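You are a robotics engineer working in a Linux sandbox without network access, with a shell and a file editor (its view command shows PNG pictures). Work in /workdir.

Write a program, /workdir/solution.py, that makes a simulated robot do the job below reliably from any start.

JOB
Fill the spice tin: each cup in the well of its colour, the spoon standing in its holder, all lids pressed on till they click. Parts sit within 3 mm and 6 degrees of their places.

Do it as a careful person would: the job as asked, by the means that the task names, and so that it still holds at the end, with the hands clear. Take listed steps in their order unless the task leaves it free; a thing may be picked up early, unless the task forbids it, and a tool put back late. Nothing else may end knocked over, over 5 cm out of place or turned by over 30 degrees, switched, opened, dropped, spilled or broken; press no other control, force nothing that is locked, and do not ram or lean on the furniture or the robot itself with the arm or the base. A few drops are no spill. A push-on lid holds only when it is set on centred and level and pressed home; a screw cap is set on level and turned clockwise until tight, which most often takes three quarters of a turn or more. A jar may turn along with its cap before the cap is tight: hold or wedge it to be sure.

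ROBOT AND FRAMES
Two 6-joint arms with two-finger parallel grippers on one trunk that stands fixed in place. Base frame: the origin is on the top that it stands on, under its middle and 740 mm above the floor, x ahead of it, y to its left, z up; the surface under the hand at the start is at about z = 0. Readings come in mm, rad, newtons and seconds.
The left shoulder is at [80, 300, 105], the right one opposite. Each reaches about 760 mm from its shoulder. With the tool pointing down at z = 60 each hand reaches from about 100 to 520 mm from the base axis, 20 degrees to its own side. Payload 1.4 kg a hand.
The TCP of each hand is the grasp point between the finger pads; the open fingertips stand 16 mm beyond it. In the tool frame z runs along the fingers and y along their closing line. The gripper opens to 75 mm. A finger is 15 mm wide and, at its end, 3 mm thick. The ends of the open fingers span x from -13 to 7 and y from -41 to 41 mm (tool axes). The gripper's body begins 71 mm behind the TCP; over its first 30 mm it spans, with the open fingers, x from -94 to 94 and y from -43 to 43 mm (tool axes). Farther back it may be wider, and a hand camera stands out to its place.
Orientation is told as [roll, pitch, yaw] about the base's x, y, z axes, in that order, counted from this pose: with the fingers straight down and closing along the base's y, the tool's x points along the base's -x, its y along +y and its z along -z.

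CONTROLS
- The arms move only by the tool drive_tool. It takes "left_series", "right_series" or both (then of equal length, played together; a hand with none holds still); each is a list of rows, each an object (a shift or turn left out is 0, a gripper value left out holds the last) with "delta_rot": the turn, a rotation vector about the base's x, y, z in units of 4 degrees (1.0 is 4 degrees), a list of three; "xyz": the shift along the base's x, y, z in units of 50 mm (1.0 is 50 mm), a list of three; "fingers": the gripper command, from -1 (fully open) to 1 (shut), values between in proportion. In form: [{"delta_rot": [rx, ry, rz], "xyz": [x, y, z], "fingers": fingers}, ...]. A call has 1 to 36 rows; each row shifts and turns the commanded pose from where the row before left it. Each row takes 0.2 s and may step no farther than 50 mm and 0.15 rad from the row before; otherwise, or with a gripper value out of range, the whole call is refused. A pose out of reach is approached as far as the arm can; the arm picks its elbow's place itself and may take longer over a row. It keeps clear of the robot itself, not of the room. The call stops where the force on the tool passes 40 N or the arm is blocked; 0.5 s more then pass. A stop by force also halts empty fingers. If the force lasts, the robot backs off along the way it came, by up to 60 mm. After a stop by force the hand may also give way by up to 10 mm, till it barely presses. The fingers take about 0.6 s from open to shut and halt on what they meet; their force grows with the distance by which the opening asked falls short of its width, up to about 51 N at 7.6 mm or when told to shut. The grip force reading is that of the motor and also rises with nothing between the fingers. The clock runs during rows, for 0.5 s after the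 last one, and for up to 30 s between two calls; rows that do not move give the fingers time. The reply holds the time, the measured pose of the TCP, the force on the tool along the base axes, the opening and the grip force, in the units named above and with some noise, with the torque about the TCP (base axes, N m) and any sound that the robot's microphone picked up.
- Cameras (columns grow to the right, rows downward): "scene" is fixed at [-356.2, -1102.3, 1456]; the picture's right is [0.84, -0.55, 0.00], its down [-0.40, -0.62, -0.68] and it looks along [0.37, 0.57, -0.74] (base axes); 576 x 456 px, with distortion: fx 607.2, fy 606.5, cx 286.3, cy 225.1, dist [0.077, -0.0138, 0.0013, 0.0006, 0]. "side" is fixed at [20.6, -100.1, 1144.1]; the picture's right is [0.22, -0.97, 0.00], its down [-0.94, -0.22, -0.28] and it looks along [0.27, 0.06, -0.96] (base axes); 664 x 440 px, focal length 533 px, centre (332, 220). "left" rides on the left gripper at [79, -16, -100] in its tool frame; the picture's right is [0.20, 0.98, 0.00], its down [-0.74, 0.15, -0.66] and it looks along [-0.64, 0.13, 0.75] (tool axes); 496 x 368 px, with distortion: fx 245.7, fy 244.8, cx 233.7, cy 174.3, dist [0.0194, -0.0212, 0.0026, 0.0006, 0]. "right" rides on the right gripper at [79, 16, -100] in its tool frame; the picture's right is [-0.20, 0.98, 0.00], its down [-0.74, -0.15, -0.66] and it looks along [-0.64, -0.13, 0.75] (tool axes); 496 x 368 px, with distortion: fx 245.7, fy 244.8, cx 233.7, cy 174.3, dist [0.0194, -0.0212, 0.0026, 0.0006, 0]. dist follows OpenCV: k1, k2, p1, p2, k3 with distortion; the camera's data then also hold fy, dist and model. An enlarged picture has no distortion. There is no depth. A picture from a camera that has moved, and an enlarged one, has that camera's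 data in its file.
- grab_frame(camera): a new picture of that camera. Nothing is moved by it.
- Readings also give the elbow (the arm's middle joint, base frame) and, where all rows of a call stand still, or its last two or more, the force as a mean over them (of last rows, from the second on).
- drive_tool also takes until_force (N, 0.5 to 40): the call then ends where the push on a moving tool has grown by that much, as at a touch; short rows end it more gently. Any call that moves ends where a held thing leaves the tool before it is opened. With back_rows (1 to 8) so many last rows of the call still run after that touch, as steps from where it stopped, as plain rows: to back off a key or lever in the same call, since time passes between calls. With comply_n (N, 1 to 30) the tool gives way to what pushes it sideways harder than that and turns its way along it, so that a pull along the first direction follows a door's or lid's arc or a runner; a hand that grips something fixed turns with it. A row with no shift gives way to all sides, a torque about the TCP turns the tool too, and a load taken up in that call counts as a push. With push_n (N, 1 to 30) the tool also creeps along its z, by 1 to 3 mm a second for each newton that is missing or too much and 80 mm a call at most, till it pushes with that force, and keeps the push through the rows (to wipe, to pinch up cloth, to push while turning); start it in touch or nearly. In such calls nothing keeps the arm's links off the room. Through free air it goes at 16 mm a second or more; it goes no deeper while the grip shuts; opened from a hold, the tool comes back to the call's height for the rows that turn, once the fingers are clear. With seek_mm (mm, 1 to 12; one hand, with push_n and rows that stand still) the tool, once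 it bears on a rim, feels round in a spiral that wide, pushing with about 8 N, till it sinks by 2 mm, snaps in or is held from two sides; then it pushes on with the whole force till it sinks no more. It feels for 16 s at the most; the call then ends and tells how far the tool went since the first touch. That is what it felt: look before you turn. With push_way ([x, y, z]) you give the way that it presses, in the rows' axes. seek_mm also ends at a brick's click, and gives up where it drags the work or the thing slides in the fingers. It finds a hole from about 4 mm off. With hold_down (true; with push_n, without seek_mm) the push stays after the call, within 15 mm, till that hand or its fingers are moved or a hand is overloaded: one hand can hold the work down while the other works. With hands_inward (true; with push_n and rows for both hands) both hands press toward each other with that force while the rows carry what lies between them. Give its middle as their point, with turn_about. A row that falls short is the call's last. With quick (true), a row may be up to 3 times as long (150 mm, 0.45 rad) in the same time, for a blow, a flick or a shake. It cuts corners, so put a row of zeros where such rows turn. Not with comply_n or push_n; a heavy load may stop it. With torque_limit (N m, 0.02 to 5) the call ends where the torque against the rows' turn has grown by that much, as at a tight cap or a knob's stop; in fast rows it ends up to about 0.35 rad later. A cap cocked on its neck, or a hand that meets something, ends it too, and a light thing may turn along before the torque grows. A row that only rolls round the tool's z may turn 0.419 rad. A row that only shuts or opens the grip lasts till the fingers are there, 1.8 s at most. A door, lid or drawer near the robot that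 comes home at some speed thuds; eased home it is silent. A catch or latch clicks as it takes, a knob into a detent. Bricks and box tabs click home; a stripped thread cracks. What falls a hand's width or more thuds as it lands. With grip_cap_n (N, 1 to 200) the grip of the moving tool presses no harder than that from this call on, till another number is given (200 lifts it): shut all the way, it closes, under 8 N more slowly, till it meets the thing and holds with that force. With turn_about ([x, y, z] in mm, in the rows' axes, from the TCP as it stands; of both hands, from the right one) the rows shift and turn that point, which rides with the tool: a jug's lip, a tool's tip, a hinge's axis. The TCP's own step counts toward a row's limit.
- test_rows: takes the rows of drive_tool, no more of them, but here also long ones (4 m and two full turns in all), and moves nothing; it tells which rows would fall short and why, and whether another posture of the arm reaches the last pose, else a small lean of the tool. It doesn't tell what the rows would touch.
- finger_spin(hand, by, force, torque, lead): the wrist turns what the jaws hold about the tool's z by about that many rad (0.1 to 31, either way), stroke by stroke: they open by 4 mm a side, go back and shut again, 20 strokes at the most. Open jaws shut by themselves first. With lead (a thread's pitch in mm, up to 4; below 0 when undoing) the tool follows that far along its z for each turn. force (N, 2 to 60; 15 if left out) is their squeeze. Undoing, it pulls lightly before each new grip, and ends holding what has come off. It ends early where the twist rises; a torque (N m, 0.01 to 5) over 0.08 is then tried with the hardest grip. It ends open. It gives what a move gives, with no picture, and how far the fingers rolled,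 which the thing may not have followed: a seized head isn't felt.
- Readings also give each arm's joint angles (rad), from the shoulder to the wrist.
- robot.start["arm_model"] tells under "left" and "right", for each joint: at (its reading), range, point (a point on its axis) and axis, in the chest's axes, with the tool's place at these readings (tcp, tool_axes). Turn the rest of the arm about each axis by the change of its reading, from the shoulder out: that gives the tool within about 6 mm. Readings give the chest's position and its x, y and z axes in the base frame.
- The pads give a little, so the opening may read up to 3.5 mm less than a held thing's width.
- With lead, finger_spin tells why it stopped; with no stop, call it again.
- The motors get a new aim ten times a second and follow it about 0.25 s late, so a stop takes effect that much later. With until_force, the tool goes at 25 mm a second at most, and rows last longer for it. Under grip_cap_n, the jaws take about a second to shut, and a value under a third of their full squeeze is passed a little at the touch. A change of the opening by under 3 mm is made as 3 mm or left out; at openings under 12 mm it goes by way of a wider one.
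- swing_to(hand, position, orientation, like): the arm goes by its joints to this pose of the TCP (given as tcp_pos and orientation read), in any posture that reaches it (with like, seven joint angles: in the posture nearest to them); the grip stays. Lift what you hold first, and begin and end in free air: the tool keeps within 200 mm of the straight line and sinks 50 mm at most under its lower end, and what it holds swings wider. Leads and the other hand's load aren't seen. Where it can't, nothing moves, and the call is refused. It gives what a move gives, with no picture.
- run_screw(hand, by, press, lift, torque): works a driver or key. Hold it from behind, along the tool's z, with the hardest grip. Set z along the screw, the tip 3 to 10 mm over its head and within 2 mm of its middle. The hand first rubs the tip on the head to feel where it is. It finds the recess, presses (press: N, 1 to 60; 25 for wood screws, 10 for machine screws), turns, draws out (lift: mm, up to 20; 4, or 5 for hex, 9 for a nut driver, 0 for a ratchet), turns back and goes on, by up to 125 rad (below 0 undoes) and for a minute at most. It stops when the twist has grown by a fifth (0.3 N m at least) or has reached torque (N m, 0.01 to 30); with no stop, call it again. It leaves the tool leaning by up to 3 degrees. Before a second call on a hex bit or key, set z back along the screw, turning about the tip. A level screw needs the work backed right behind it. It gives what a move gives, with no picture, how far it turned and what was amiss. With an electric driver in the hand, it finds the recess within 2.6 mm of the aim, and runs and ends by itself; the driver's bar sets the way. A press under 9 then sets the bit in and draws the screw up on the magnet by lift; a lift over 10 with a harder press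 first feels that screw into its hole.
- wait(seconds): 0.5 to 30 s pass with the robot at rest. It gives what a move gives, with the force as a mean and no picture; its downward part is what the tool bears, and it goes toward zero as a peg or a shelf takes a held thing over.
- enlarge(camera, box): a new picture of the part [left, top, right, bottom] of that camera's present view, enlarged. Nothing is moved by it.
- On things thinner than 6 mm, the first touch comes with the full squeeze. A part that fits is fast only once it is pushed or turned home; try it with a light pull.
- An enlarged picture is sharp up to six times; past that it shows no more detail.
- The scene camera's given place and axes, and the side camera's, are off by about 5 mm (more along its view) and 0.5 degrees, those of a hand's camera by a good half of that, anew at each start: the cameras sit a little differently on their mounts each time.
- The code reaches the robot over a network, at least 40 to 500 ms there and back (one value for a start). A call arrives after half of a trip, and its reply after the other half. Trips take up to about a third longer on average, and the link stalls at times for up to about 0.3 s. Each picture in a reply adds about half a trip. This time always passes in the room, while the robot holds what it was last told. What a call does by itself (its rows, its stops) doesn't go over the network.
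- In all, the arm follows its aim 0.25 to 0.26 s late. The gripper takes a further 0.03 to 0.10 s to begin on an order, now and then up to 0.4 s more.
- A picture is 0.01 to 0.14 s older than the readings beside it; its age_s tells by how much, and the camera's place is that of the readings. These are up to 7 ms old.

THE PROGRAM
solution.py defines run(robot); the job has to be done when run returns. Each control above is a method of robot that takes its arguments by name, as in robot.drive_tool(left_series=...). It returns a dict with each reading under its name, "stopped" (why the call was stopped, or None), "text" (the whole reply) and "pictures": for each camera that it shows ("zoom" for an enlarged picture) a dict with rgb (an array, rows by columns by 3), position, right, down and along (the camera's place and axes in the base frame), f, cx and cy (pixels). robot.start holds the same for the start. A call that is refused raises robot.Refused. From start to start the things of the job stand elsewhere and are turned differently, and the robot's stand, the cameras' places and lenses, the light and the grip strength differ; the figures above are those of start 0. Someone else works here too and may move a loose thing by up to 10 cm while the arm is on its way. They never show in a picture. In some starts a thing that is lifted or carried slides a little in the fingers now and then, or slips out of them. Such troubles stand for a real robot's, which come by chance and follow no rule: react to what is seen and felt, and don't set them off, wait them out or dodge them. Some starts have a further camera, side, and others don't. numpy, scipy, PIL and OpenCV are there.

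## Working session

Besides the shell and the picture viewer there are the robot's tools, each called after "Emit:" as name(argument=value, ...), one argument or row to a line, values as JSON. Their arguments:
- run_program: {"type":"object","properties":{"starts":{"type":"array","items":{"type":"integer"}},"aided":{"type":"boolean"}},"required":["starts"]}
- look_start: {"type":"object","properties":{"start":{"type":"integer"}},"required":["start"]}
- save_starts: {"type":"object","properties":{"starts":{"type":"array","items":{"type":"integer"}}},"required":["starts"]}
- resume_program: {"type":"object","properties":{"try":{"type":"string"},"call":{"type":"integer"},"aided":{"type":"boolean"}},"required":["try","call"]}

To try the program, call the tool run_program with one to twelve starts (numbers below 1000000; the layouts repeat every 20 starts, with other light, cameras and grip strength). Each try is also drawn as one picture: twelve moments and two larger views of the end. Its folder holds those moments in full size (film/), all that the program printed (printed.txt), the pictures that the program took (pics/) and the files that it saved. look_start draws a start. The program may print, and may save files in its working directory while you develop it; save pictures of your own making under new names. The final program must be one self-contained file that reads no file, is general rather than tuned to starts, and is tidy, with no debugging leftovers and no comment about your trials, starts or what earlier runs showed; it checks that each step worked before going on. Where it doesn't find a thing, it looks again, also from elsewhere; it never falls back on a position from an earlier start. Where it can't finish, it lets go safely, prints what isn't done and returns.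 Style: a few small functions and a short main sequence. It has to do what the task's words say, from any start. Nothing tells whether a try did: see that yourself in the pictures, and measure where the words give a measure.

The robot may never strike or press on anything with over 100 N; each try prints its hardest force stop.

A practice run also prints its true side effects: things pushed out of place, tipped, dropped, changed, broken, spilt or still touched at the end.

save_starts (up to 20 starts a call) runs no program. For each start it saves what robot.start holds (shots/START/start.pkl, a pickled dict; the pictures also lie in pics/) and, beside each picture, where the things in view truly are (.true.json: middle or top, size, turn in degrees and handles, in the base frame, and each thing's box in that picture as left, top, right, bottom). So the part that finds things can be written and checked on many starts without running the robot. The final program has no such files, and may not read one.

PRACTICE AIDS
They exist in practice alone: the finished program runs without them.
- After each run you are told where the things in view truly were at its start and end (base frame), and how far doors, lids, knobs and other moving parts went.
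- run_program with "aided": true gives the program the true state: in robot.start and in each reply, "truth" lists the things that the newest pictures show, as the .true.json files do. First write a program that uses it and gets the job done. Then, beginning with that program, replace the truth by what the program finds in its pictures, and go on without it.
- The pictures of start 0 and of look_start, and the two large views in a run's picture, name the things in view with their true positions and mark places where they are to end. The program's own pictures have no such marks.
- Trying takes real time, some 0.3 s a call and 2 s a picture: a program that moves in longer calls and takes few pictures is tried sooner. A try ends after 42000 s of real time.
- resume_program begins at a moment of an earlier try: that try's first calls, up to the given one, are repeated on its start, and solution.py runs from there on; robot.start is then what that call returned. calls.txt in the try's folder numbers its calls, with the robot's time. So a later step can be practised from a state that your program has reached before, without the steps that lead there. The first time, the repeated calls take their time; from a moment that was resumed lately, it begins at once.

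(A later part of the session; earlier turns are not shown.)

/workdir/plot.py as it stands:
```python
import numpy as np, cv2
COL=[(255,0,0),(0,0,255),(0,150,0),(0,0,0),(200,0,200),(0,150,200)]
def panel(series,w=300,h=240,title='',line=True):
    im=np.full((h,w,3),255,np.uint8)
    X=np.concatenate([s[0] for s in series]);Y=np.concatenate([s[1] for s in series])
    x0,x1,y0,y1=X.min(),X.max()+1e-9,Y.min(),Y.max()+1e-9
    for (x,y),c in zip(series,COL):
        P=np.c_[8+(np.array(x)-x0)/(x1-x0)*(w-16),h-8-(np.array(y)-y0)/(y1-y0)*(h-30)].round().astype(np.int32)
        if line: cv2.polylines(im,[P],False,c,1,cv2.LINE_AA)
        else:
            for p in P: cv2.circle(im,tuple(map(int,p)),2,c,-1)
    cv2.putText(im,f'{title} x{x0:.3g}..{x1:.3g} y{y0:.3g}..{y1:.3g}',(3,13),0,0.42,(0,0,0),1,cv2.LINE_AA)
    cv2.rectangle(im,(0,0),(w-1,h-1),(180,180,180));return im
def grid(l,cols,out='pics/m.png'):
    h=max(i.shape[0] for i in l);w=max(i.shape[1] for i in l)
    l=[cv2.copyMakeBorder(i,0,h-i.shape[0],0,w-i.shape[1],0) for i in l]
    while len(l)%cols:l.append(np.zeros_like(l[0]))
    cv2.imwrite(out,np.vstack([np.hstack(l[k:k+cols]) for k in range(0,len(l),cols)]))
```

View /workdir/runs/042_start207/film.png

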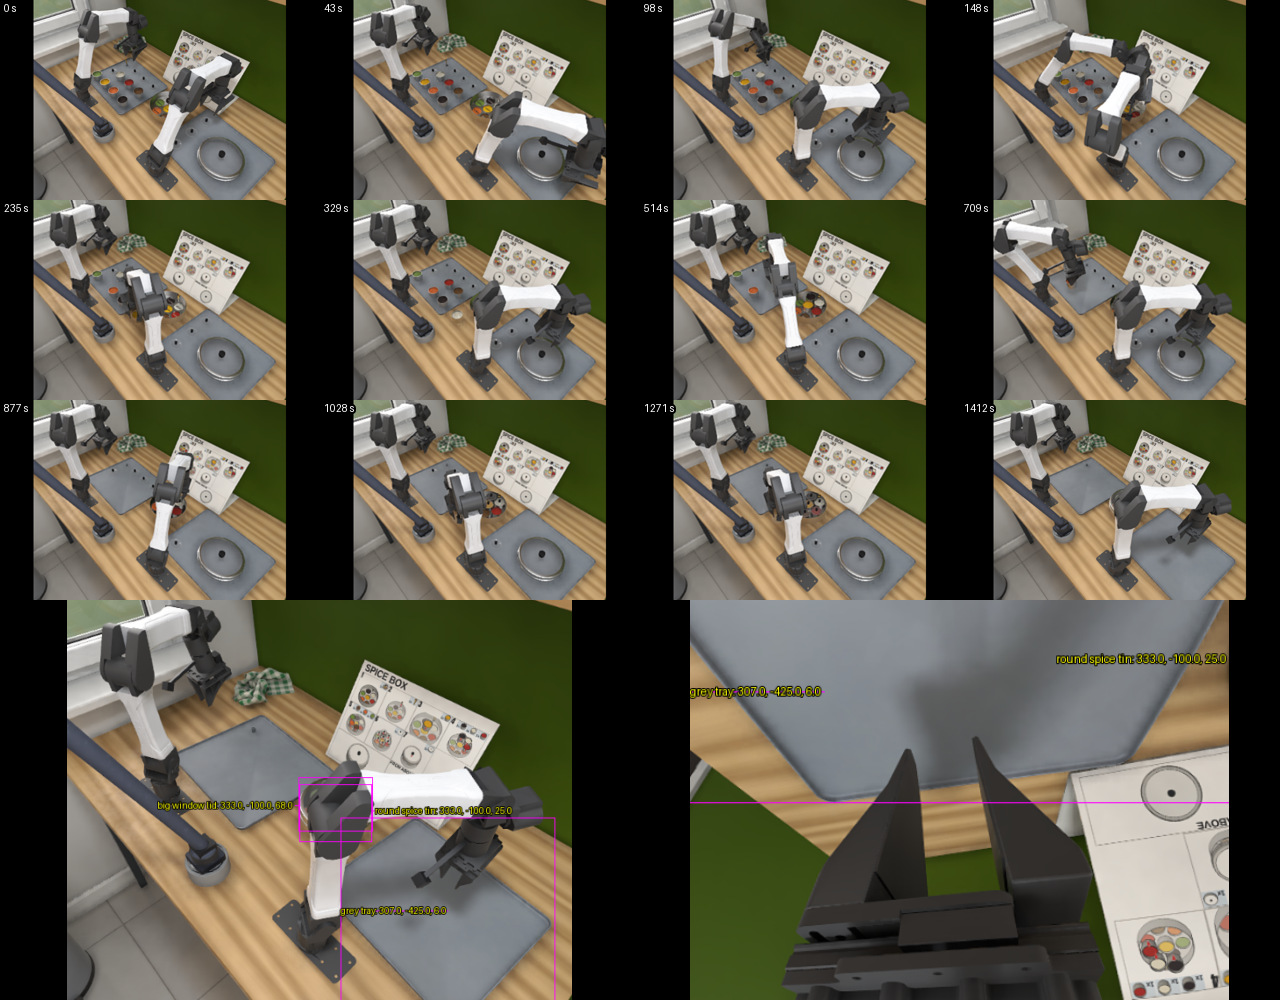

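```bash
cd /workdir && cat > ends.py <<'E'
import sys,glob,cv2,numpy as np
tiles=[]
for run in sorted(glob.glob('runs/%s_start*'%sys.argv[1])):
    a=cv2.imread(sorted(glob.glob(run+'/film/*'))[-1])[40:330,150:540]
    a=cv2.resize(a,(390,290));cv2.putText(a,run[-3:],(5,20),0,0.7,(0,255,255),2);tiles.append(a)
while len(tiles)%4: tiles.append(0*tiles[0])
cv2.imwrite('pics/m.jpg',np.vstack([np.hstack(tiles[i:i+4]) for i in range(0,len(tiles),4)]))
E
python ends.py 042; cat pv.py; tail -30 runs/042_start207/calls.txt | cut -c1-150
```

```text
"""pv.py RUN lo hi [pattern] [cols] [scale]: montage of a try's pictures"""
import sys,glob,cv2,os
from plot import grid
run=sys.argv[1].replace('s','_start');lo,hi=int(sys.argv[2]),int(sys.argv[3]);pat=sys.argv[4] if len(sys.argv)>4 else ''
F=sorted((int(os.path.basename(f).split('_')[0]),f) for f in glob.glob(f'runs/{run}/pics/*{pat}*.png'));out=[]
for n,f in F:
    if lo<=n<=hi:
        im=cv2.imread(f);s=float(sys.argv[6]) if len(sys.argv)>6 else 1;im=cv2.resize(im,None,fx=s,fy=s,interpolation=cv2.INTER_AREA);cv2.putText(im,str(n),(5,18),0,.6,(0,0,255),2);out.append(im)
print(len(out));grid(out[:24],int(sys.argv[5]) if len(sys.argv)>5 else 4,'pics/m.jpg')
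866 1361.9 s drive_tool
867 1362.0 s grab_frame
868 1364.4 s drive_tool
869 1366.0 s drive_tool
870 1366.2 s grab_frame
871 1368.1 s drive_tool
872 1368.2 s grab_frame
873 1372.6 s drive_tool
874 1372.7 s grab_frame
875 1374.4 s drive_tool
876 1376.1 s drive_tool
877 1376.2 s grab_frame
878 1379.5 s drive_tool
879 1379.6 s grab_frame
880 1383.8 s drive_tool
881 1383.9 s grab_frame
882 1387.8 s drive_tool
883 1389.9 s drive_tool
884 1393.2 s drive_tool
885 1395.0 s drive_tool
886 1398.3 s drive_tool
887 1398.4 s grab_frame
888 1400.3 s drive_tool
889 1400.4 s grab_frame
890 1403.2 s drive_tool
891 1404.3 s drive_tool
892 1405.7 s drive_tool
893 1406.8 s drive_tool
894 1408.7 s drive_tool
895 1412.4 s drive_tool
```

View /workdir/pics/m.jpg

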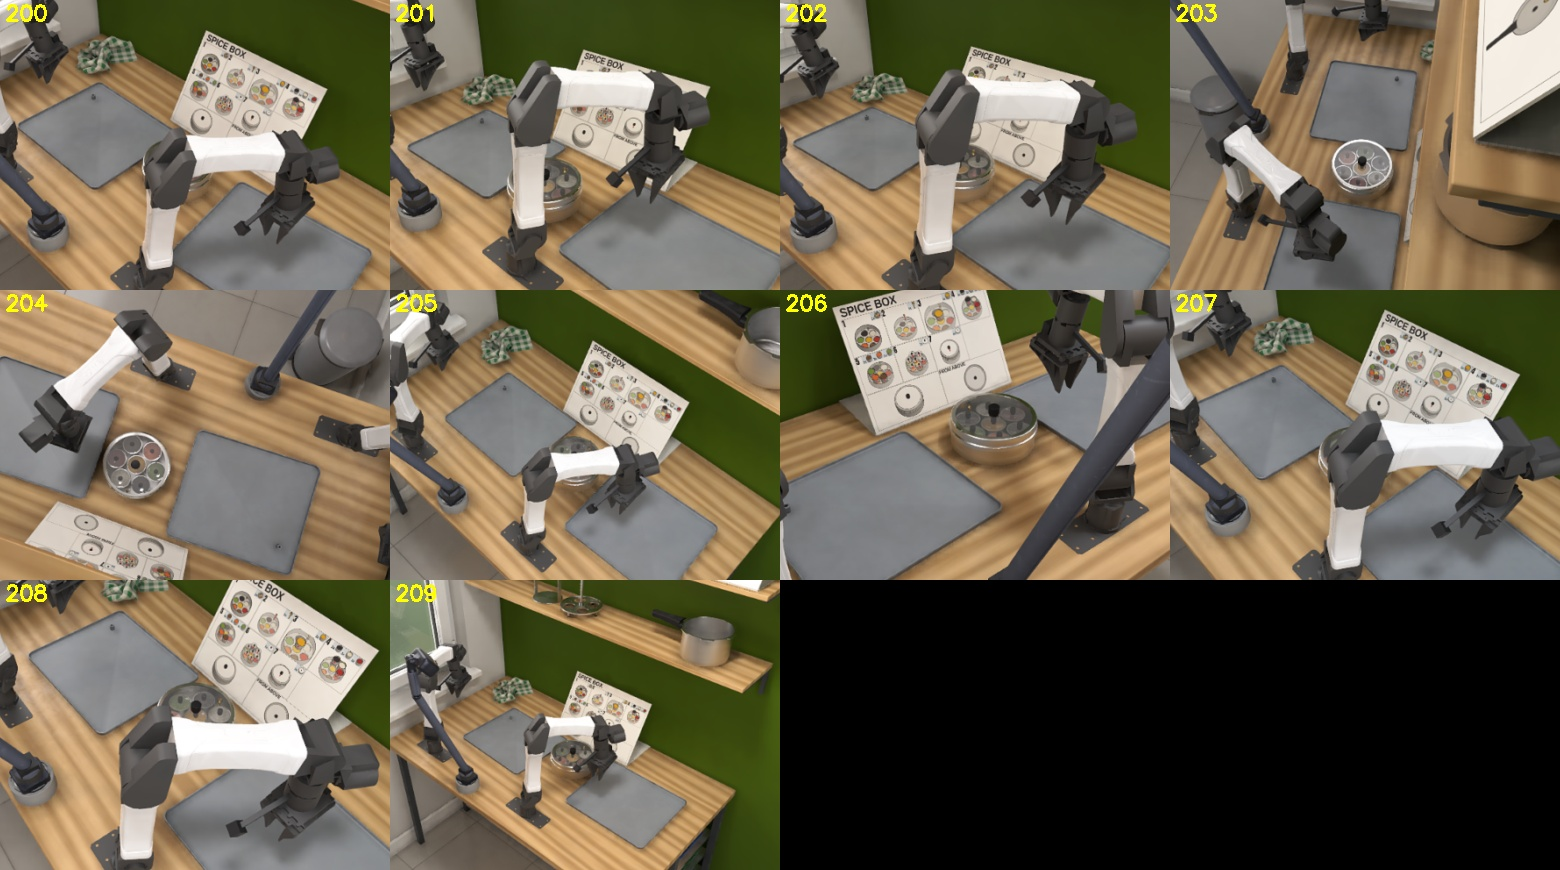

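```bash
cd /workdir && python pv.py 042s207 895 949 right 6 0.5; cp pics/m.jpg pics/m1.jpg; cat src/g_handle.py
```

```text
17
# ---------------------------------------------------------------- planning a grasp

LEANS = ((10, 15, 20), (25,), (30,), (35,))      # of the fingers; the first are preferred
ANY_LEAN = sum(LEANS, ()) + (5,)
# How near the robot lets the left TCP come to its base, by the turn of the hand from pointing away from it.
NEAREST = (-45, -30, -15, 0, 15, 30, 45, 70), (128, 165, 182, 182, 150, 102, 116, 136)
# A thing's way from start to goal: the yaw that it asks for, if any, the fingers' lean, the pinch point in the
# tool frame, and the tool's axes at both ends.
Grasp = collections.namedtuple("Grasp", "arm start goal yaw lean pad take leave")


def hand_points(arm, opening):
    """Points on the outside of the fingers, the palm and the camera, in the tool frame."""
    z = np.array([16.5, 12, 8, 4, 0, -5, -11, -20, -30, -40])
    far, thick = -5.7 - 0.8 * (16 - z), np.interp(-z, -FINGER[3:, 2], FINGER[3:, 1])
    finger = np.vstack([np.c_[7.3 + part * (far - 7.3), thick * share, z]
                        for part, share in ((0, 0), (0, 1), (0.5, 1), (1, 0.7))])
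    corners = np.array(list(itertools.product((-1, 0, 1), repeat=3)))
    camera = [79, -16 if arm.side == "left" else 16, -100] + 14 * corners
    return np.vstack(both_fingers(finger, opening) + [camera, [0, 0, -80] + corners * [40, 45, 15]])


def room_to_robot(scene, arm, tcp, axes, lean):
    """How far the TCP stays outside the zones that the robot keeps clear round itself."""
    turn = wrap(yaw_of(axes) - bearing(tcp - arm.chain.base))
    nearest = np.interp(turn if arm is scene.left else -turn, *NEAREST) * (0.9 + lean / 100)
    return min(apart(tcp, arm.chain.base) - nearest, apart(tcp, scene.other(arm).chain.base) - 150)


def best_axes(scene, arm, thing, foot, lean, pad, opening, enough, yaw=None):
    """The reachable way to hold the thing at `foot` that leaves the hand most room, and that room.

    The fingers lean away from the arm's base or across that way; given `yaw`, roughly toward that."""
    if apart(foot, arm.chain.base) > 450 + 5 * lean:
        return None, -np.inf
    pinch, hand, options = foot + UP * thing.grip.height, hand_points(arm, opening) - pad, []
    near = [each for each in scene.things
            if each is not thing and apart(each.pose()[0], foot) < 170 + each.shape.radius]
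    pressing = 45 * (foot[2] > 30)          # to press on a lid, the hand is told to go nearer to the base
    for turn in range(-90, 91, 6) if yaw is None else range(-36, 37, 6):
        axes = tool_axes(turn + (bearing(foot - arm.chain.base) if yaw is None else yaw), lean)
        points = pinch + hand @ axes.T
        room = min([each.gap(points) for each in near]
                   + [points[:, 2].min() + 10, np.linalg.norm(points[:, :2], axis=1).min() - 80, enough,
                      room_to_robot(scene, arm, pinch - axes @ pad, axes, lean) - pressing])
        options.append((room - abs(turn) / 50, room, axes))
    for _, room, axes in sorted(options, key=lambda option: -option[0])[:20]:
        tcp = pinch - axes @ pad
        if all(arm.reaches(tcp + UP * rise, axes) for rise in (thing.grip.carry + 8 - foot[2], 0)):
            return axes, room
    return None, -np.inf


def plan_grasp(scene, arm, thing, start, goal, leans, yaw=None):
    """How the arm can take the thing at `start` and set it down at `goal`; None if it cannot."""
    pads, plans = thing.grip.pads, []
    for lean, (x, z) in itertools.product(leans, pads):
        pad = np.array([x, 0, z])
        leave, room = best_axes(scene, arm, thing, goal, lean, pad, thing.grip.width + 5, 6)
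        take, space = best_axes(scene, arm, thing, start, lean, pad, open_for(thing), 12, yaw)
        score = min(room, space / 2) - abs(lean - leans[0]) / 6 - pads.index((x, z)) / 3
        if room > 0.5 and space > (0.5 if thing.parent else 3):
            plans.append((score, Grasp(arm, start, goal, yaw, lean, pad, take, leave)))
            if score > 4:
                break
    return max(plans, key=lambda plan: plan[0], default=(0, None))[1]


def open_for(thing):
    """How wide the fingers open round it. Between the cups in the tin there is little room."""
    return min(thing.grip.width + (6 if thing.shape is CUP and isinstance(thing.parent, Thing) else 26), FULL_OPEN)


def room_at(scene, thing, place):
    """How far the thing would be from all others, if it stood there."""
    return min(apart(place, each.place) - each.shape.radius - thing.shape.radius
               for each in scene.loose() if each is not thing)


def free_spots(scene, thing):
    return [np.array(spot) for spot in scene.spots if room_at(scene, thing, spot) > 8]


# ---------------------------------------------------------------- handling

def park(scene, arm):
    place = np.array([300.0, 420.0 if arm is scene.left else -450.0, 140.0])
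    if np.linalg.norm(arm.place - place) > 30:
        arm.swing(place, tool_axes(0, 10))


def make_way(scene, arm):
    park(scene, scene.other(arm))


def expect(scene, arm, thing):
    """Look closely, and make sure that the thing is there and is what it seemed to be."""
    name = thing.name
    if thing not in scene.look(arm, thing):
        if thing in scene.things:
            scene.forget(thing)
        raise Trouble(f"the {name} is not to be seen")
    if thing.name != name:
        raise Trouble(f"what seemed to be {name} is {thing.name}")


def holds(arm, thing):
    return -4 < arm.width - thing.grip.width < 3


def pinch_place(thing, grasp):
    """Where the TCP is when it pinches the thing."""
    return thing.pose()[0] + UP * thing.grip.height - grasp.take @ grasp.pad


def headroom(thing):
    """How far over its pinch the hand hovers."""
    return thing.grip.carry - thing.pose()[0][2]


def hover(scene, thing, grasp):
    """Come over the thing, look, and plan the grasp anew, till the plan stays the same."""
    arm, leans = grasp.arm, (grasp.lean, grasp.lean + 5, grasp.lean + 10)
    make_way(scene, arm)
    for _ in range(4):
        arm.swing(pinch_place(thing, grasp) + UP * headroom(thing), grasp.take, opening=open_for(thing))
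        expect(scene, arm, thing)
        was, grasp = grasp, plan_grasp(scene, arm, thing, thing.pose()[0], grasp.goal, leans, grasp.yaw)
        if grasp is None:
            break
        note("hover", thing.name, grasp.start - was.start, grasp.lean, arm.shift)
        if apart(grasp.start, was.start) < 15 and np.linalg.norm(rotvec(grasp.take @ was.take.T)) < 0.25:
            return grasp
    raise Trouble(f"the {thing.name} is not where the {arm.side} hand can take it")


def straddle(scene, thing, grasp):
    """Bring the open fingers down on both sides of the thing."""
    arm = grasp.arm

    def miss():
        return (arm.place - pinch_place(thing, grasp)) @ turned(yaw_of(arm.axes))

    for _ in range(5):
        arm.land(pinch_place(thing, grasp) + UP * 18, grasp.take, headroom(thing) - 28)
        expect(scene, arm, thing)
        note("over", thing.name, miss(), arm.shift[2])
        if apart(thing.pose()[0], grasp.start) > 20:
            raise Trouble(f"the {thing.name} is not where it was")
        if (np.abs(miss()[:2]) < [1.8, 2.5]).all():
            break
    arm.lift(-miss()[2])
    note("down", miss())
    if np.linalg.norm(miss()) > 3.5:
        arm.settle(pinch_place(thing, grasp), grasp.take, headroom(thing) - 10, 1.5)
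    if miss()[2] > 4:
        raise Trouble(f"the fingers do not come down round the {thing.name}")


def pick(scene, thing, grasp):
    arm, grasp = grasp.arm, hover(scene, thing, grasp)
    straddle(scene, thing, grasp)
    arm.grip(0, grip_cap_n=30 if thing.shape is CUP else 200)
    if not holds(arm, thing):
        arm.grip(open_for(thing))
        raise Trouble(f"the fingers missed the {thing.name}")
    hold(thing, grasp)
    scene.look(arm, thing)
    note("gripped", arm.width, thing.parent.place - grasp.pad, np.degrees(rotvec(thing.parent.axes)))
    arm.lift(headroom(thing))
    check_hold(scene, arm)
    note("lifted", thing.parent.place - grasp.pad, np.degrees(rotvec(thing.parent.axes)))


def hold(thing, grasp):
    """From now on the thing rides between the arm's fingers."""
    arm = grasp.arm
    pinch = Body(arm.local(thing.world(UP * thing.grip.height)), parent=arm)
    thing.attach(pinch)
    pinch.place[1] = 0
    pinch.axes = rot(np.cross(thing.axes[:, 2], thing.axes[:, 2] * [1, 0, 1]))
    if isinstance(thing, Spoon):         # the pinch turns its bowl flat to the pads
        thing.shape, thing.axes = SPOON, thing.axes @ turned(wrap(yaw_of(arm.axes) + 90 - yaw_of(thing.pose()[1]), 180))
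    arm.held, arm.grasp, arm.clicked = thing, grasp, False


def check_hold(scene, arm, target=None):
    """Look, and make sure that the held thing is still held, and that its target shows."""
    seen = scene.look(arm, target and arm.held)
    if arm.held not in seen or not holds(arm, arm.held):
        raise Trouble(f"the {arm.held.name} is no longer held properly")
    if target and target not in seen:
        scene.forget(target)
        raise Trouble(f"the {target.name} is not where it was")


def holding_pose(arm, foot, axes):
    """The tool pose, close to `axes`, in which the held thing stands upright on `foot`."""
    place, own = arm.held.pose()
    axes = rot(np.cross(axes @ arm.axes.T @ own[:, 2], UP)) @ axes
    return foot - axes @ arm.local(place), axes


def carry(arm, goal, axes):
    arm.swing(*holding_pose(arm, at_height(goal, arm.held.grip.carry + 3), axes))


def let_go(arm, parent, opening):
    arm.grip(opening)
    arm.held.attach(parent)
    arm.held = None


def rise_clear(scene, arm):
    """Raise the hand above all that stands about."""
    top = max([60] + [thing.pose()[0][2] + thing.shape.height for thing in scene.packed()])
    lacking = top + 19 - arm.world(hand_points(arm, arm.width))[:, 2].min()
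    if lacking > 3:
        arm.lift(lacking)


def set_down(scene, arm, foot, axes):
    """Stand the held thing on a tray or on the table, at about `foot`."""
    thing = arm.held
    carry(arm, foot, axes)
    scene.look(arm)
    places = [foot + [x, y, 0] for x, y in itertools.product(range(-12, 13, 3), repeat=2)]
    foot = max(places, key=lambda place: min(room_at(scene, thing, place), 14) - apart(place, foot) / 10)
    if room_at(scene, thing, foot) < 4:
        raise Trouble(f"there is no room for the {thing.name}")
    arm.land(*holding_pose(arm, foot - 3 * UP, axes), thing.grip.carry - foot[2])
    let_go(arm, None, open_for(thing))
    thing.place, thing.axes = at_height(thing.place, foot[2]), turned(yaw_of(thing.axes))
    rise_clear(scene, arm)
    expect(scene, arm, thing)


def put_away(scene, arm):
    """Stand the held thing where it came from, or on the nearest free spot."""
    thing, grasp = arm.held, arm.grasp
    make_way(scene, arm)
    spots = free_spots(scene, thing) + [grasp.start] * (room_at(scene, thing, grasp.start) > 4)
    for spot in sorted(spots, key=lambda spot: apart(spot, grasp.start)):
        axes, room = best_axes(scene, arm, thing, spot, grasp.lean, grasp.pad, open_for(thing), 12, yaw_of(grasp.take))
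        if room > 3:
            return set_down(scene, arm, spot, axes)
    raise Trouble(f"there is nowhere to stand the {thing.name}")


def carry_over(scene, arm, goal):
    carry(arm, goal, arm.grasp.leave)
    check_hold(scene, arm, scene.tin)
    note("top", arm.held.pose()[0] - goal, np.degrees(arm.held.pose()[1][:2, 2]))


def insert(arm, base, seat, depth, within, look):
    """Lower the held thing on to its seat, a place in the frame of `base` that lies `depth` below its mouth."""
    def miss():
        return arm.held.pose()[0] - base.world(seat)

    aim = arm.held.grip.ahead * heading(yaw_of(arm.grasp.leave))
    for attempt in range(8):
        above = base.world(seat) + aim + UP * (depth + 6)
        arm.settle(*holding_pose(arm, above, arm.grasp.leave), arm.held.grip.carry - above[2], 0.7 * within)
        note("settled", miss())
        look()
        note("mouth", miss(), np.degrees(arm.held.pose()[1][:2, 2]), true(None, arm.held))
        if apart(miss(), aim) < within * (1 + attempt / 6):
            arm.lift(-miss()[2] - 4)
            look()
            note("sunk", miss(), np.degrees(arm.held.pose()[1][:2, 2]), arm.force, true(None, arm.held))
            if miss()[2] < 0.6 * depth and np.hypot(*miss()[:2]) < 3:
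                return
            aim = aim - 0.6 * unit(at_height(miss(), 0))
        if arm.clicked:
            return
    raise Trouble(f"the {arm.held.name} does not go in")
```

View /workdir/pics/m1.jpg

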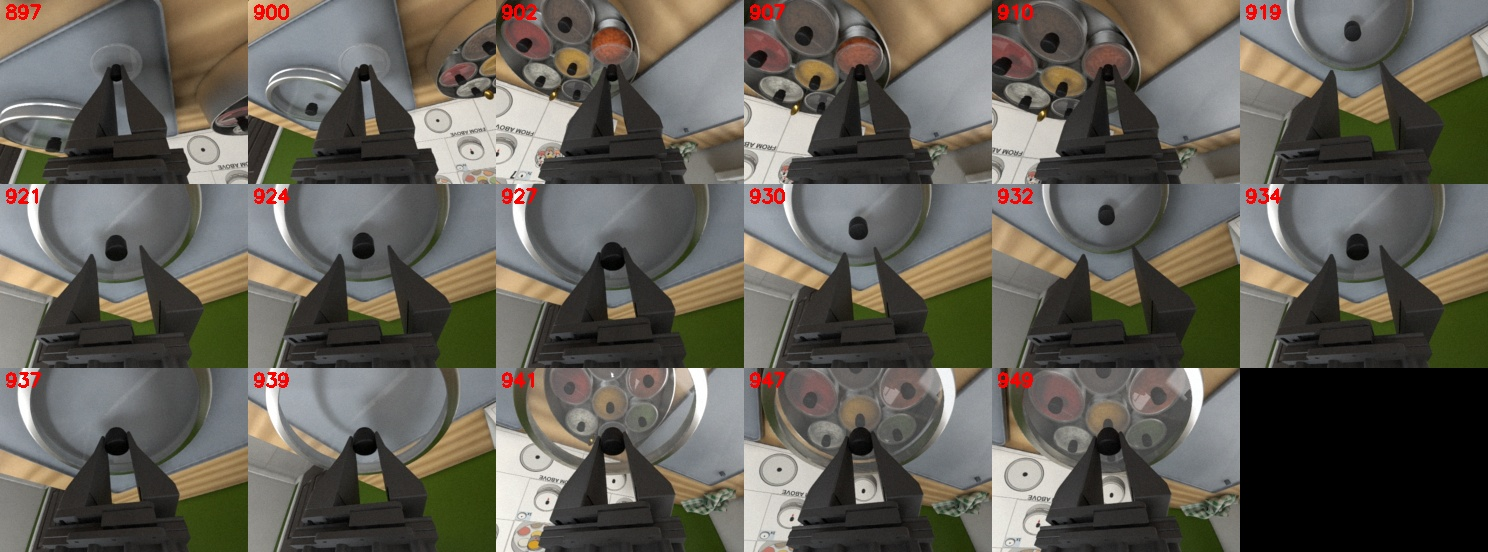

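```bash
cd /workdir && cat src/h_job.py src/m_main.py
```

```text
# ---------------------------------------------------------------- finding things

SWEEP = [(250, -270, -70), (290, -130, -70), (310, 40, -70), (330, -40, 70), (310, 150, 70), (260, 320, 70)]


def lookouts(arm, shift=(0, 0)):
    """Poses from which the arm's camera overlooks its side of the table."""
    places = [(np.array([x + shift[0], arm.chain.base[1] + y + shift[1], 135]), yaw) for x, y, yaw in SWEEP]
    return [(place, tool_axes(yaw, 8)) for place, yaw in places
            if place[1] < 480 and arm.reaches(place, tool_axes(yaw, 8))]


def survey(scene):
    """Sweep each camera over the table: once to see how it sits on its hand, and back to see what is where."""
    for arm in (scene.right, scene.left):
        make_way(scene, arm)
        stations, views = lookouts(arm), []
        for place, axes in stations[1:]:
            arm.swing(place, axes)
            views.append(scene.frame(arm))
        balance(arm, views)
        calibrate(arm, views)
        for place, axes in stations[::-1]:
            arm.swing(place, axes)
            scene.look(arm)
            scene.spots |= {spot for spot in Plan(scene.frame(arm), 0).bare_table() if 170 < spot[0] < 450}
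        note("mount", arm.mount, np.degrees(rotvec(arm.skew)), arm.shift)
    on_tray = [thing.place for thing in scene.loose() if thing.place[1] > find(scene, "tin").place[1] + 100]
    scene.spots |= {tuple(((a + b) / 2).round()) for a, b in itertools.combinations_with_replacement(on_tray, 2)}
    note("survey", len(scene.things), [thing.name for thing in scene.things if thing.proof < 1])


def search(scene, name):
    """Look from place after place, beginning near where such a thing was last seen."""
    stations = [(arm, *pose) for arm in (scene.right, scene.left) if not arm.held
                for shift in ((0, 0), (-70, 65), (30, -60)) for pose in lookouts(arm, shift)]
    last = scene.last_seen.get(name, scene.right.place)
    for arm, place, axes in sorted(stations, key=lambda station: apart(station[1], last)):
        if arm.reaches(place, axes):
            make_way(scene, arm)
            arm.swing(place, axes, opening=FULL_OPEN)
            scene.look(arm)
            note("search", name, place)
            if scene.known(name):
                return
    raise Trouble(f"the {name} is not to be found")


def find(scene, name):
    """A loose thing of that name, well seen and near the right arm. If none is known, the cameras search for one."""
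    if not scene.known(name):
        search(scene, name)
    return max(scene.known(name), key=lambda each: (min(each.proof, 1.2), -apart(each.place, scene.right.chain.base)))


def relay(scene, thing, goal, leans):
    """If it helps, move the thing to a free spot from which the right hand can take it to its goal."""
    def awkward(spot):
        right, left = apart(spot, scene.right.chain.base), apart(spot, scene.left.chain.base)
        return max(right, left - 60) + 2 * max(240 - right, 0) - 3 * min(room_at(scene, thing, spot), 30)

    for spot in sorted(free_spots(scene, thing), key=awkward)[:5]:
        for arm in (scene.left, scene.right) if plan_grasp(scene, scene.right, thing, spot, goal, leans) else ():
            grasp = plan_grasp(scene, arm, thing, thing.place, spot, ANY_LEAN)
            if grasp:
                note("relay", thing.name, thing.place, spot, grasp.lean, arm.side)
                pick(scene, thing, grasp)
                set_down(scene, arm, spot, arm.grasp.leave)
                return True
    return False


def astray(scene, name):
    """The thing of that name that an earlier try has left in the tin, if there is one."""
    return next((thing for thing in scene.packed(name) if not thing.seated), None)


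def fetch(scene, name, goal):
    """Pick a thing up with the right hand, in such a way that it can be set down at `goal`."""
    thing = astray(scene, name) or find(scene, name)
    for leans in LEANS:
        grasp = plan_grasp(scene, scene.right, thing, thing.pose()[0], goal, leans)
        if grasp is None and thing.parent is None and relay(scene, thing, goal, leans):
            grasp = plan_grasp(scene, scene.right, thing, thing.place, goal, ANY_LEAN)
        if grasp:
            note("fetch", name, thing.pose()[0], grasp.lean)
            pick(scene, thing, grasp)
            return thing
    thing.proof = 0            # it may be no such thing at all
    raise Trouble(f"there is no way to move the {name}")


# ---------------------------------------------------------------- the steps

def sits_right(thing, seat):
    """Whether a thing that has just been seen is upright at its seat, a place in its parent's frame."""
    off, tilt = thing.place - seat, np.degrees(np.hypot(*thing.axes[:2, 2]))
    note("seated", thing.name, off, tilt, true(None, thing))
    if np.hypot(*off[:2]) < 3.5 and off[2] < 3.5 and tilt < 6:
        thing.place, thing.axes, thing.seated = at_height(thing.place, seat[2]), turned(yaw_of(thing.axes)), True
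    return thing.seated


def check_seat(scene, arm, thing, seat):
    rise_clear(scene, arm)
    if thing not in scene.look(arm, thing) or not sits_right(thing, seat):
        raise Trouble(f"the {thing.name} does not sit right")


def review(scene, name, base, seat):
    """Look from elsewhere at a thing that an earlier try has left in the tin, and return it."""
    thing = astray(scene, name)
    if thing:
        thing.attach(base)
        thing.place, thing.axes = at_height(thing.place, min(thing.place[2], seat[2] + 3)), turned(yaw_of(thing.axes))
        make_way(scene, scene.right)
        overlook(scene, scene.right, thing, thing.pose()[0], 50)
    return thing


def sits_after_all(scene, name, seat):
    thing = review(scene, name, find(scene, "tin"), seat)
    return thing is not None and sits_right(thing, seat)


def overlook(scene, arm, thing, point, least, yaws=None):
    """Look at a thing from at least so far before and above a point of it, toward the first of `yaws` that will do."""
    yaws = bearing(point - arm.chain.base) + np.array([0, 25, -25, 50, -50]) if yaws is None else yaws
    for yaw, distance in itertools.product(yaws, range(least, 340, 10)):
        tcp = at_height(point - distance * heading(yaw), np.clip(distance + 10, 145, 190))
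        if arm.reaches(tcp, tool_axes(yaw, 33)):
            arm.swing(tcp, tool_axes(yaw, 33))
            return expect(scene, arm, thing)
    raise Trouble(f"the {arm.side} hand cannot get a view of the {thing.name}")


def line_up(scene, arm, view):
    """Correct the hand's place by where its camera shows the holder and the rim just behind it."""
    points, ways = open_edges(view, scene.tin, scene.things)
    distance = np.linalg.norm(points - scene.tin.world(HOLDER), axis=1)
    if (distance < 7).sum() > 10:           # else the tin's wall hides the holder
        arm.adjust(-seek(view, points[distance < 32], ways[distance < 32], 14))


def tip_shows_wrongly(spoon, tin, brass):
    """Whether there is brass where the holder ought to hide the spoon's tip."""
    tip, mouth = spoon.world(UP), tin.world(HOLDER)
    inside = apart(tip, mouth) < 4 and tip[2] < mouth[2] - 5.5
    return inside and sample(brass.lab, brass.pixels(tip)[None, None]).max() > 60


def watch(scene, arm, helper):
    """See the held spoon's handle and the holder from two sides, since one camera cannot tell depth finely enough."""
    spoon, tin, views = arm.held, scene.tin, [scene.frame(arm), scene.frame(helper)]
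    points = np.vstack([spoon.corners(4), tin.world(HOLDER + 12 * heading(np.arange(0, 360, 30)) - 10 * UP)])
    near, far = ((scene.close_up(view, points) + [view])[0] for view in views)
    brass = brass_only(near), brass_only(far)
    support = fit([views[1], far], [tin], {tin: ([0, 0, 1], [1, 1, 0])}, scene.things)
    pinch, handle = spoon.parent, Thing("handle", HANDLE, np.zeros(3), parent=spoon)
    for _ in range(2):
        line_up(scene, arm, near)
        was, sight = pinch.place, unit(pinch.place - near.place)
        support.update(fit(brass, [handle], {pinch: ([3, 3, 3], [10, 0.7, 10])}, [tin],
                           blurs=(8, 6, 5, 4, 3, 3, 2, 2, 1, 1, 0.5)))
        deeper = sight * (sight @ (pinch.place - was))        # an error of the arm rather than of the grip
        pinch.place = pinch.place - deeper
        arm.adjust(arm.axes @ deeper)
    note("watch", np.array(list(support.values())) * 100, arm.shift, [bool(tip_shows_wrongly(spoon, tin, view)) for view in brass])
    if min(support.values()) < 0.5 or not holds(arm, spoon):
        raise Trouble("the spoon is not seen at its holder")
    if any(tip_shows_wrongly(spoon, tin, view) for view in brass):
        raise Trouble("the spoon's tip is not where it seemed to be")


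def plan_spoon(scene, spoon, goal):
    """No hand can take the spoon over from the other, so one has to lean far enough to reach both ends."""
    for lean, (arm, yaw) in itertools.product(range(15, 70, 5), ((scene.left, -90), (scene.right, 90))):
        grasp = plan_grasp(scene, arm, spoon, spoon.pose()[0], goal, (lean,), yaw + yaw_of(spoon.pose()[1]))
        if grasp:
            return grasp
    raise Trouble("there is no way to move the spoon")


def fetch_spoon(scene):
    """Pick the spoon up, unless a hand holds it already; return the arm that has it."""
    for arm in (scene.left, scene.right):
        if arm.held:
            return arm
    spoon = astray(scene, "spoon") or find(scene, "spoon")
    grasp = plan_spoon(scene, spoon, find(scene, "tin").world(HOLDER - 10 * UP))
    make_way(scene, grasp.arm)
    overlook(scene, grasp.arm, spoon, spoon.pose()[0], 50)
    pick(scene, spoon, grasp)
    return grasp.arm


def stand_spoon(scene):
    """One hand sets the handle into the mouth of the holder and lets it slide home; the other one watches."""
    seat = at_height(HOLDER, 12)
    if sits_after_all(scene, "spoon", seat):
        return
    arm = fetch_spoon(scene)
    spoon, grasp, helper, tin = arm.held, arm.grasp, scene.other(arm), find(scene, "tin")
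    make_way(scene, arm)
    overlook(scene, arm, tin, tin.world(HOLDER), 170)
    mouth = tin.world(HOLDER)
    carry(arm, mouth, grasp.leave)
    across = np.arange(72, 135, 12) if helper is scene.right else -np.arange(66, 105, 12)
    overlook(scene, helper, tin, mouth, 170, yaw_of(grasp.leave) + across)
    arm.adjust(tin.world(HOLDER) - mouth)           # both hands now count from the same mouth
    scene.last_look.pop(arm)
    arm.land(*holding_pose(arm, at_height(tin.world(HOLDER), 58), grasp.leave), spoon.grip.carry - 58)
    watch(scene, arm, helper)
    insert(arm, tin, HOLDER - 6 * UP, 5, 0.9, lambda: watch(scene, arm, helper))
    let_go(arm, tin, 15)
    spoon.place = seat
    rise_clear(scene, arm)
    check_seat(scene, helper, spoon, seat)
    park(scene, helper)


def seat_cup(scene, name):
    arm, tin, seat = scene.right, find(scene, "tin"), WELLS[name] + UP * 4
    if sits_after_all(scene, name, seat):
        return
    cup = fetch(scene, name, tin.world(seat))
    carry_over(scene, arm, tin.world(seat))
    insert(arm, tin, seat, 7.7, 1.3, lambda: check_hold(scene, arm, tin))
    let_go(arm, tin, 61)
    check_seat(scene, arm, cup, seat)


def press_on(scene, name, base, seat, depth):
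    """Set a lid on, let go of its knob, and press beside the knob till it clicks."""
    arm, tin, lid = scene.right, find(scene, "tin"), astray(scene, name)
    if not (lid and arm.clicked):
        review(scene, name, base, seat)
        lid = fetch(scene, name, base.world(seat))
        carry_over(scene, arm, base.world(seat))
        insert(arm, base, seat + UP, depth, 1.0, lambda: check_hold(scene, arm, tin))
        let_go(arm, base, lid.grip.width + 6)
        arm.lift(-6)
        arm.press((10, 16, 22, 28, 33))
        rise_clear(scene, arm)
    if not arm.clicked:
        raise Trouble(f"the {name} did not click")
    lid.parent, lid.place, lid.axes, lid.seated = base, seat, np.eye(3), True


def close_cup(scene, name):
    press_on(scene, "lid", scene.packed(name)[0], UP * 37, 4)


def close_tin(scene):
    press_on(scene, "big lid", scene.tin, UP * 41, 8)


# ---------------------------------------------------------------- the job

def recover(scene, arm, keep_spoon):
    """After a trouble: note what has slipped out, raise the hand, and stand down what it still holds."""
    thing = arm.held
    if thing and (arm.clicked or not holds(arm, thing)):
        over_tin = scene.tin and apart(thing.pose()[0], scene.tin.place) < TIN.radius
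        let_go(arm, scene.tin if over_tin else None, thing.grip.width + 5)
        if not over_tin:
            scene.forget(thing)
    rise_clear(scene, arm)
    if arm.held:
        arm.lift(max(headroom(thing), 0))
        if not (keep_spoon and thing.name == "spoon"):
            put_away(scene, arm)
    elif thing:
        scene.look(arm)


def attempt(label, action, *arguments):
    """Tell whether the action came off."""
    try:
        action(*arguments)
        return True
    except Trouble as trouble:
        report(f"Trouble with {label}: {trouble}")
        return False


def persist(scene, label, step, *arguments):
    """Do a step, trying again after troubles; tell whether it got done."""
    for tries_left in range(5, -1, -1):
        if attempt(label, step, scene, *arguments):
            note("DONE", label)
            return True
        for arm in (scene.left, scene.right):
            if not any(attempt("recovering", recover, scene, arm, tries_left > 0) for _ in range(3)):
                return False
    return False


def park_both(scene):
    park(scene, scene.left)
    park(scene, scene.right)


def job_steps():
    return ([("the survey", survey), ("the spoon", stand_spoon)]
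            + [(f"the {name} cup", seat_cup, name) for name in WELLS]
            + [(f"the lid of the {name} cup", close_cup, name) for name in WELLS]
            + [("the big lid", close_tin)])


def run(robot):
    scene, steps = Scene(robot), job_steps()
    while steps and persist(scene, *steps[0]):
        steps.pop(0)
    persist(scene, "parking", park_both)
    print("Not done: " + ", ".join(step[0] for step in steps) if steps else "The tin is filled and closed.")
```

```bash
cd /workdir && cat src/b_arm.py; grep -n "Grip" -A3 src/c_things.py | head -40
```

```text
# ---------------------------------------------------------------- the arms

JOINTS = [0, 1, 3, 4, 5, 6]                       # the readings that belong to real joints
PLAY = np.array([7, 18, 18, 13, 11, 11]) / 1000   # rad by which friction holds each joint back
STIFFNESS = np.array([80, 80, 80, 10, 10, 10]) * 1000     # N mm for each rad that a joint lags
FULL_OPEN = 75.0
LEAST_BEND = 0.7                                  # reading of the elbow; the arm is straight at about 0.25


class Chain:
    """Kinematics of one arm."""

    def __init__(self, model, chest):
        self.rest = np.array(model["at"])[JOINTS]
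        self.limits = np.array(model["range"])[JOINTS]
        self.points = np.array(model["point"])[JOINTS] + chest
        self.axes = unit(np.array(model["axis"])[JOINTS])
        self.tcp = np.array(model["tcp"]) + chest
        self.tool = Rotation.from_matrix(np.array(model["tool_axes"]).T).as_matrix()
        self.base = self.points[0]

    def forward(self, q):
        """TCP, tool axes and Jacobian (with 200 mm to a rad of turn)."""
        turn, shift, points, axes = np.eye(3), np.zeros(3), [], []
        for point, axis, angle in zip(self.points, self.axes, q - self.rest):
            points.append(turn @ point + shift)
            axes.append(turn @ axis)
            turn = turn @ rot(axis * angle)
            shift = points[-1] - turn @ point
        tcp, axes = turn @ self.tcp + shift, np.array(axes)
        return tcp, turn @ self.tool, np.vstack([np.cross(axes, tcp - points).T, 200 * axes.T])

    def nearest(self, tcp, axes, q=None, margin=0.0):
        """The joint angles that come nearest to a pose, and whether they reach it."""
        if q is None:
            q = self.rest.copy()
            q[0] = self.axes[0, 2] * np.radians(bearing(tcp - self.base))
        for _ in range(30):
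            here, now, jacobian = self.forward(q)
            error = np.r_[tcp - here, 200 * rotvec(axes @ now.T)]
            if np.linalg.norm(error) < 0.02:
                return q, True
            step = np.linalg.solve(jacobian.T @ jacobian + 4 * np.eye(6), jacobian.T @ error)
            q = np.clip(q + step / max(1, 2 * np.abs(step).max()),
                        self.limits[:, 0] + margin, self.limits[:, 1] - margin)
        return q, False


class Arm(Body):
    """One arm. Its pose is that of the TCP: the readings, corrected by what its camera has seen."""

    def __init__(self, robot, side):
        super().__init__(np.zeros(3))
        self.robot, self.side = robot, side
        self.chain = Chain(robot.start["arm_model"][side], np.array(robot.start["chest position"]))
        self.skew, self.shift = np.eye(3), np.zeros(3)   # true pose against the readings
        self.mount = np.zeros(3)                         # true place of the camera against the given one
        self.gain = np.ones(3, np.float32)               # white balance of the camera
        self.slack = np.zeros(6)                         # command minus joint angle
        self.way, self.lead = np.ones(6), PLAY           # how the joints ran in the last landing
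        self.yaw_doubt = 0.05 ** 2                       # variance of the skew about z
        self.tilt_sums = np.eye(8, 9) / 4                # normal equations for the skew about x and y
        self.looked = np.full(6, np.inf)                 # the joint angles at its last look
        self.held, self.grasp = None, None               # what it holds, and how
        self.clicked = False                             # whether a lid has clicked since it last took something
        self.read(robot.start)

    def read(self, reply):
        self.read_tcp = np.array(reply[self.side + "_tcp_pos"])
        self.read_axes = Rotation.from_euler("xyz", reply[self.side + "_orientation"]).as_matrix() @ DOWN
        self.place, self.axes = self.read_tcp + self.shift, self.skew @ self.read_axes
        self.width = reply[self.side + "_grip_width"]
        self.force = np.array(reply[self.side + "_contact_force"])
        coarse = np.array(reply[self.side + "_joint angles"])[JOINTS]
        here, _, jacobian = self.chain.forward(coarse)
        self.q = coarse + np.linalg.pinv(jacobian[:3]) @ (self.read_tcp - here)

    def moved(self):
        return np.abs(self.q - self.looked).max()

    def tilt_rows(self):
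        """How a lean of the arm's base and an offset of each joint would tilt the hand about x and y."""
        return np.c_[np.eye(2), self.chain.forward(self.q)[2][3:5] / 200]

    def foresee(self):
        """Far from the posture of the last look, expect the height as read and the tilt that all looks suggest."""
        usual = self.tilt_rows() @ np.linalg.solve(self.tilt_sums[:, :8], self.tilt_sums[:, 8])
        part = 1 - np.exp(-2 * self.moved())
        self.axes = rot(part * np.r_[usual - rotvec(self.skew)[:2], 0]) @ self.axes
        self.place = self.place - part * self.shift * UP

    def learn(self, weight):
        """Keep what a fit has changed in the pose as the correction of the readings."""
        self.skew, self.shift = self.axes @ self.read_axes.T, self.place - self.read_tcp
        if self.moved() > 0.15:
            self.tilt_sums += weight * self.tilt_rows().T @ np.c_[self.tilt_rows(), rotvec(self.skew)[:2]]
        self.looked = self.q

    def adjust(self, shift):
        """Take the hand to be elsewhere than was thought."""
        self.place, self.shift = self.place + shift, self.shift + shift

    def nearest(self, tcp, axes, near=None, margin=0.0):
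        return self.chain.nearest(tcp - self.shift, self.skew.T @ axes, near, margin)

    def reaches(self, tcp, axes):
        """Whether the pose can be had clear of the joints' limits, and with the elbow bent enough to steer finely."""
        q, reached = self.nearest(tcp, axes, margin=0.07)
        return reached and q[2] > LEAST_BEND

    def solve(self, tcp, axes, near=None):
        q, reached = self.nearest(tcp, axes, near)
        if not reached:
            raise Trouble(f"the {self.side} hand cannot reach {np.round(tcp)}")
        return q

    def drive(self, commands, opening=None, rest=0, **options):
        """Play joint commands as rows, and keep track of the slack in each joint."""
        command = self.q + self.slack
        last, rows = self.chain.forward(command), []
        for command in commands:
            pose = self.chain.forward(command)
            shift, turn = pose[0] - last[0], rotvec(pose[1] @ last[1].T)
            parts = int(max(np.linalg.norm(shift) / 48, np.linalg.norm(turn) / 0.145)) + 1
            rows += [{"xyz": list(shift / 50 / parts), "delta_rot": list(np.degrees(turn) / 4 / parts)}] * parts
            last = pose
        rows += [{"xyz": [0, 0, 0]}] * rest
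        if opening is not None:
            rows = [dict(row, fingers=float(np.clip(1 - 2 * opening / FULL_OPEN, -1, 1))) for row in rows]
        for first in range(0, len(rows), 36):
            try:
                reply = self.robot.drive_tool(**{self.side + "_series": rows[first:first + 36]}, **options)
            except self.robot.Refused as refusal:
                raise Trouble(str(refusal)) from refusal
            self.read(reply)
            self.clicked |= "snap" in str(reply.get("heard"))
            if reply["stopped"]:
                self.slack = np.zeros(6)
                raise Trouble(reply["stopped"])
        self.slack = command - self.q
        if "out of reach" in reply["text"]:          # the command has stayed where the arm could get to
            self.slack = np.clip(self.slack, -PLAY, PLAY)

    def follow(self, path, **options):
        """Go through joint postures, leading each joint by its friction."""
        commands, last, lead, before = [], self.q, self.slack.copy(), self.q
        for q in path:
            moves = np.abs(q - last) > 0.001
            lead = np.where(moves, np.sign(q - last) * PLAY, lead)
            last = np.where(moves, q, last)
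            commands.append(last + lead)
        self.drive(commands, rest=2, **options)
        slid = (np.abs(self.q - before) > 0.01) & (np.abs(self.q - path[-1]) < 0.05)
        self.slack += np.where(slid, 0.3 * (lead - self.slack), 0)

    def swing(self, tcp, axes, **options):
        """Move to a pose in free air, on a straight line as far as the arm's reach allows."""
        goal, path, ends = self.solve(tcp, axes), [self.q], []
        for place, own in ((self.place, self.axes), (tcp, axes)):
            ends.append((wrap(yaw_of(own) - bearing(place - self.chain.base)), turned(-yaw_of(own)) @ own))
        (twist, lean), (last_twist, last_lean) = ends
        count = int(max(np.linalg.norm(tcp - self.place) / 30, np.abs(goal - self.q).max() / 0.1)) + 2
        for step in range(1, count):
            part = step / count
            place = self.place + part * (tcp - self.place)
            yaw = bearing(place - self.chain.base) + twist + part * (last_twist - twist)
            q, reached = self.nearest(place, turned(yaw) @ rot(part * rotvec(last_lean @ lean.T)) @ lean, path[-1])
            path.append(q if reached else path[-1] + (goal - path[-1]) / (count - step + 1))
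        self.follow(path[1:] + [goal], **options)

    def plumb_line(self, tcp, axes, heights):
        """The postures at these heights over a pose, and which joints have a way to run between them."""
        path = np.array([self.nearest(tcp + UP * height, axes, self.q)[0] for height in heights])
        return path, np.abs(path[-1] - path[0]) > 0.0004 * min(abs(heights[-1] - heights[0]), 30)

    def lift(self, height, **options):
        """Go straight up, or down. Joints with hardly any way are left alone, as they would jump."""
        path, runs = self.plumb_line(self.place, self.axes, np.linspace(0, height, int(abs(height) / 9) + 2))
        way = np.sign(path[-1] - path[0])
        lead = np.where(self.slack * way > 0, way * np.minimum(self.slack * way, 1.5 * PLAY), way * PLAY)
        self.drive([np.where(runs, q + lead, self.q + self.slack) for q in path[1:]], rest=1, **options)

    def land(self, tcp, axes, rise):
        """Come straight down on a pose from `rise` above it. Up there, joints with hardly any way take a run-up."""
        goal = self.solve(tcp, axes, self.q)
        path, runs = self.plumb_line(tcp, axes, np.linspace(rise, 0, int(rise / 9) + 2))
        way = np.where(runs, np.sign(goal - path[0]), 1)
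        lead = np.where(way == self.way, self.lead, way * PLAY)
        stays, now = ~runs & (np.abs(goal - self.q) < 0.0012), self.q + self.slack
        if tcp[2] + rise > self.place[2] + 5:
            self.lift(tcp[2] + rise - self.place[2])
        top = np.where(runs, path[0] - way * PLAY, now)
        run_up = [goal - PLAY - 0.03] * 2 + [goal + lead - back for back in (0.02, 0.01, 0, 0)]
        self.drive([np.where(runs | stays, top, q) for q in run_up]
                   + [np.where(stays, now, np.where(runs, q, goal) + lead) for q in path], rest=1)
        if np.linalg.norm(self.place - tcp) > 25:
            raise Trouble(f"the {self.side} hand does not get to {np.round(tcp)}")
        self.way, self.lead = way, lead + 0.4 * np.where(stays, 0, self.slack - lead)

    def settle(self, tcp, axes, rise, within):
        """Land again and again, till the readings show the TCP close to its goal."""
        for attempt in range(5):
            self.land(tcp, axes, rise)
            if apart(self.place, tcp) < within * (1 + attempt / 4) and abs(self.place[2] - tcp[2]) < 2.5:
                return

    def press(self, forces):
        """Press straight down, harder and harder, till something clicks."""
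        before = self.q + self.slack
        give = -self.chain.forward(self.q)[2][2] / STIFFNESS
        for force in forces:
            self.drive([before + give * (force - 3), before + give * force], rest=2)
            note("press", force, self.force, self.place)
            if self.clicked:
                break
        self.drive([before + give * force / 2, before])

    def grip(self, opening, **options):
        self.drive([], opening=opening, rest=4, **options)


10:Grip = collections.namedtuple("Grip", "height width pads carry ahead")
11-TRAY = 4.0
12-WELLS = {"turmeric": np.zeros(3), "urad": 61.3 * heading(-30), "mustard": 61.3 * heading(30),
13-         "chilli": 61.3 * heading(-90), "cumin": 61.3 * heading(-150), "fennel": 61.3 * heading(90),
--
20:            Grip(38.5, 56, [(-1, 10), (-3.5, 10), (-5.5, 10), (1.5, 10)], 78, 0))
21-LID = Shape([(0, 0, 6, 29, 0), (0, 0, 3.6, 25.3, 0), (0, 0, 6.8, 4.6, 1), (0, 0, 23.5, 5.65, -1)], [],
22:            [(0, 0, 11, 22.5, 0, 6)], 29, 24, Grip(17, 12, [(1, 10)], 80, 0.7))
23-BIG_LID = Shape([(0, 0, 30.4, 85.2, 0), (0, 0, 28, 95.3, -1), (0, 0, 12.3, 96.2, 1), (0, 0, 9.5, 98.2, 1),
24-                 (0, 0, 31.4, 11.1, 1), (0, 0, 51.5, 12.2, -1)], [(0, 0, 0, 28, 88, 95.3)],
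25:                [(0, 0, 35, 50.5, 0, 12.6)], 100, 52, Grip(43, 25, [(1, 10)], 98, 0))
26-SPOON = Shape([(0, 0, 0, 2.5, 1)], [(0, 0, 36, 51, 0, 2)], [(0, 0, 0, 32, 0, 2.5)], 8, 53,
27:              Grip(43, 6, [(-2, 7)], 72, -0.7))
28-HANDLE = SPOON._replace(rings=[(0, 0, 0, 2, 1)], tubes=[], posts=[(0, 0, 0.6, 25, 0, 2.5)])
29-SPOON_IN_STAND = SPOON._replace(rings=[(0, 0, 0, 6.8, 1), (0, 0, 15.9, 3.76, 0), (0, 0, 15.9, 6.8, -1)],
30-                                posts=[(0, 0, 0, 15.5, 0, 6.8), (0, 0, 16, 32, 0, 2.5)])
```

```bash
cd /workdir && ls runs/042_start208/pics | grep png | sed 's/_.*//' | sort -n | tail -1; python pv.py 042s208 690 800 right 6 0.5
```

```text
1356
28
```

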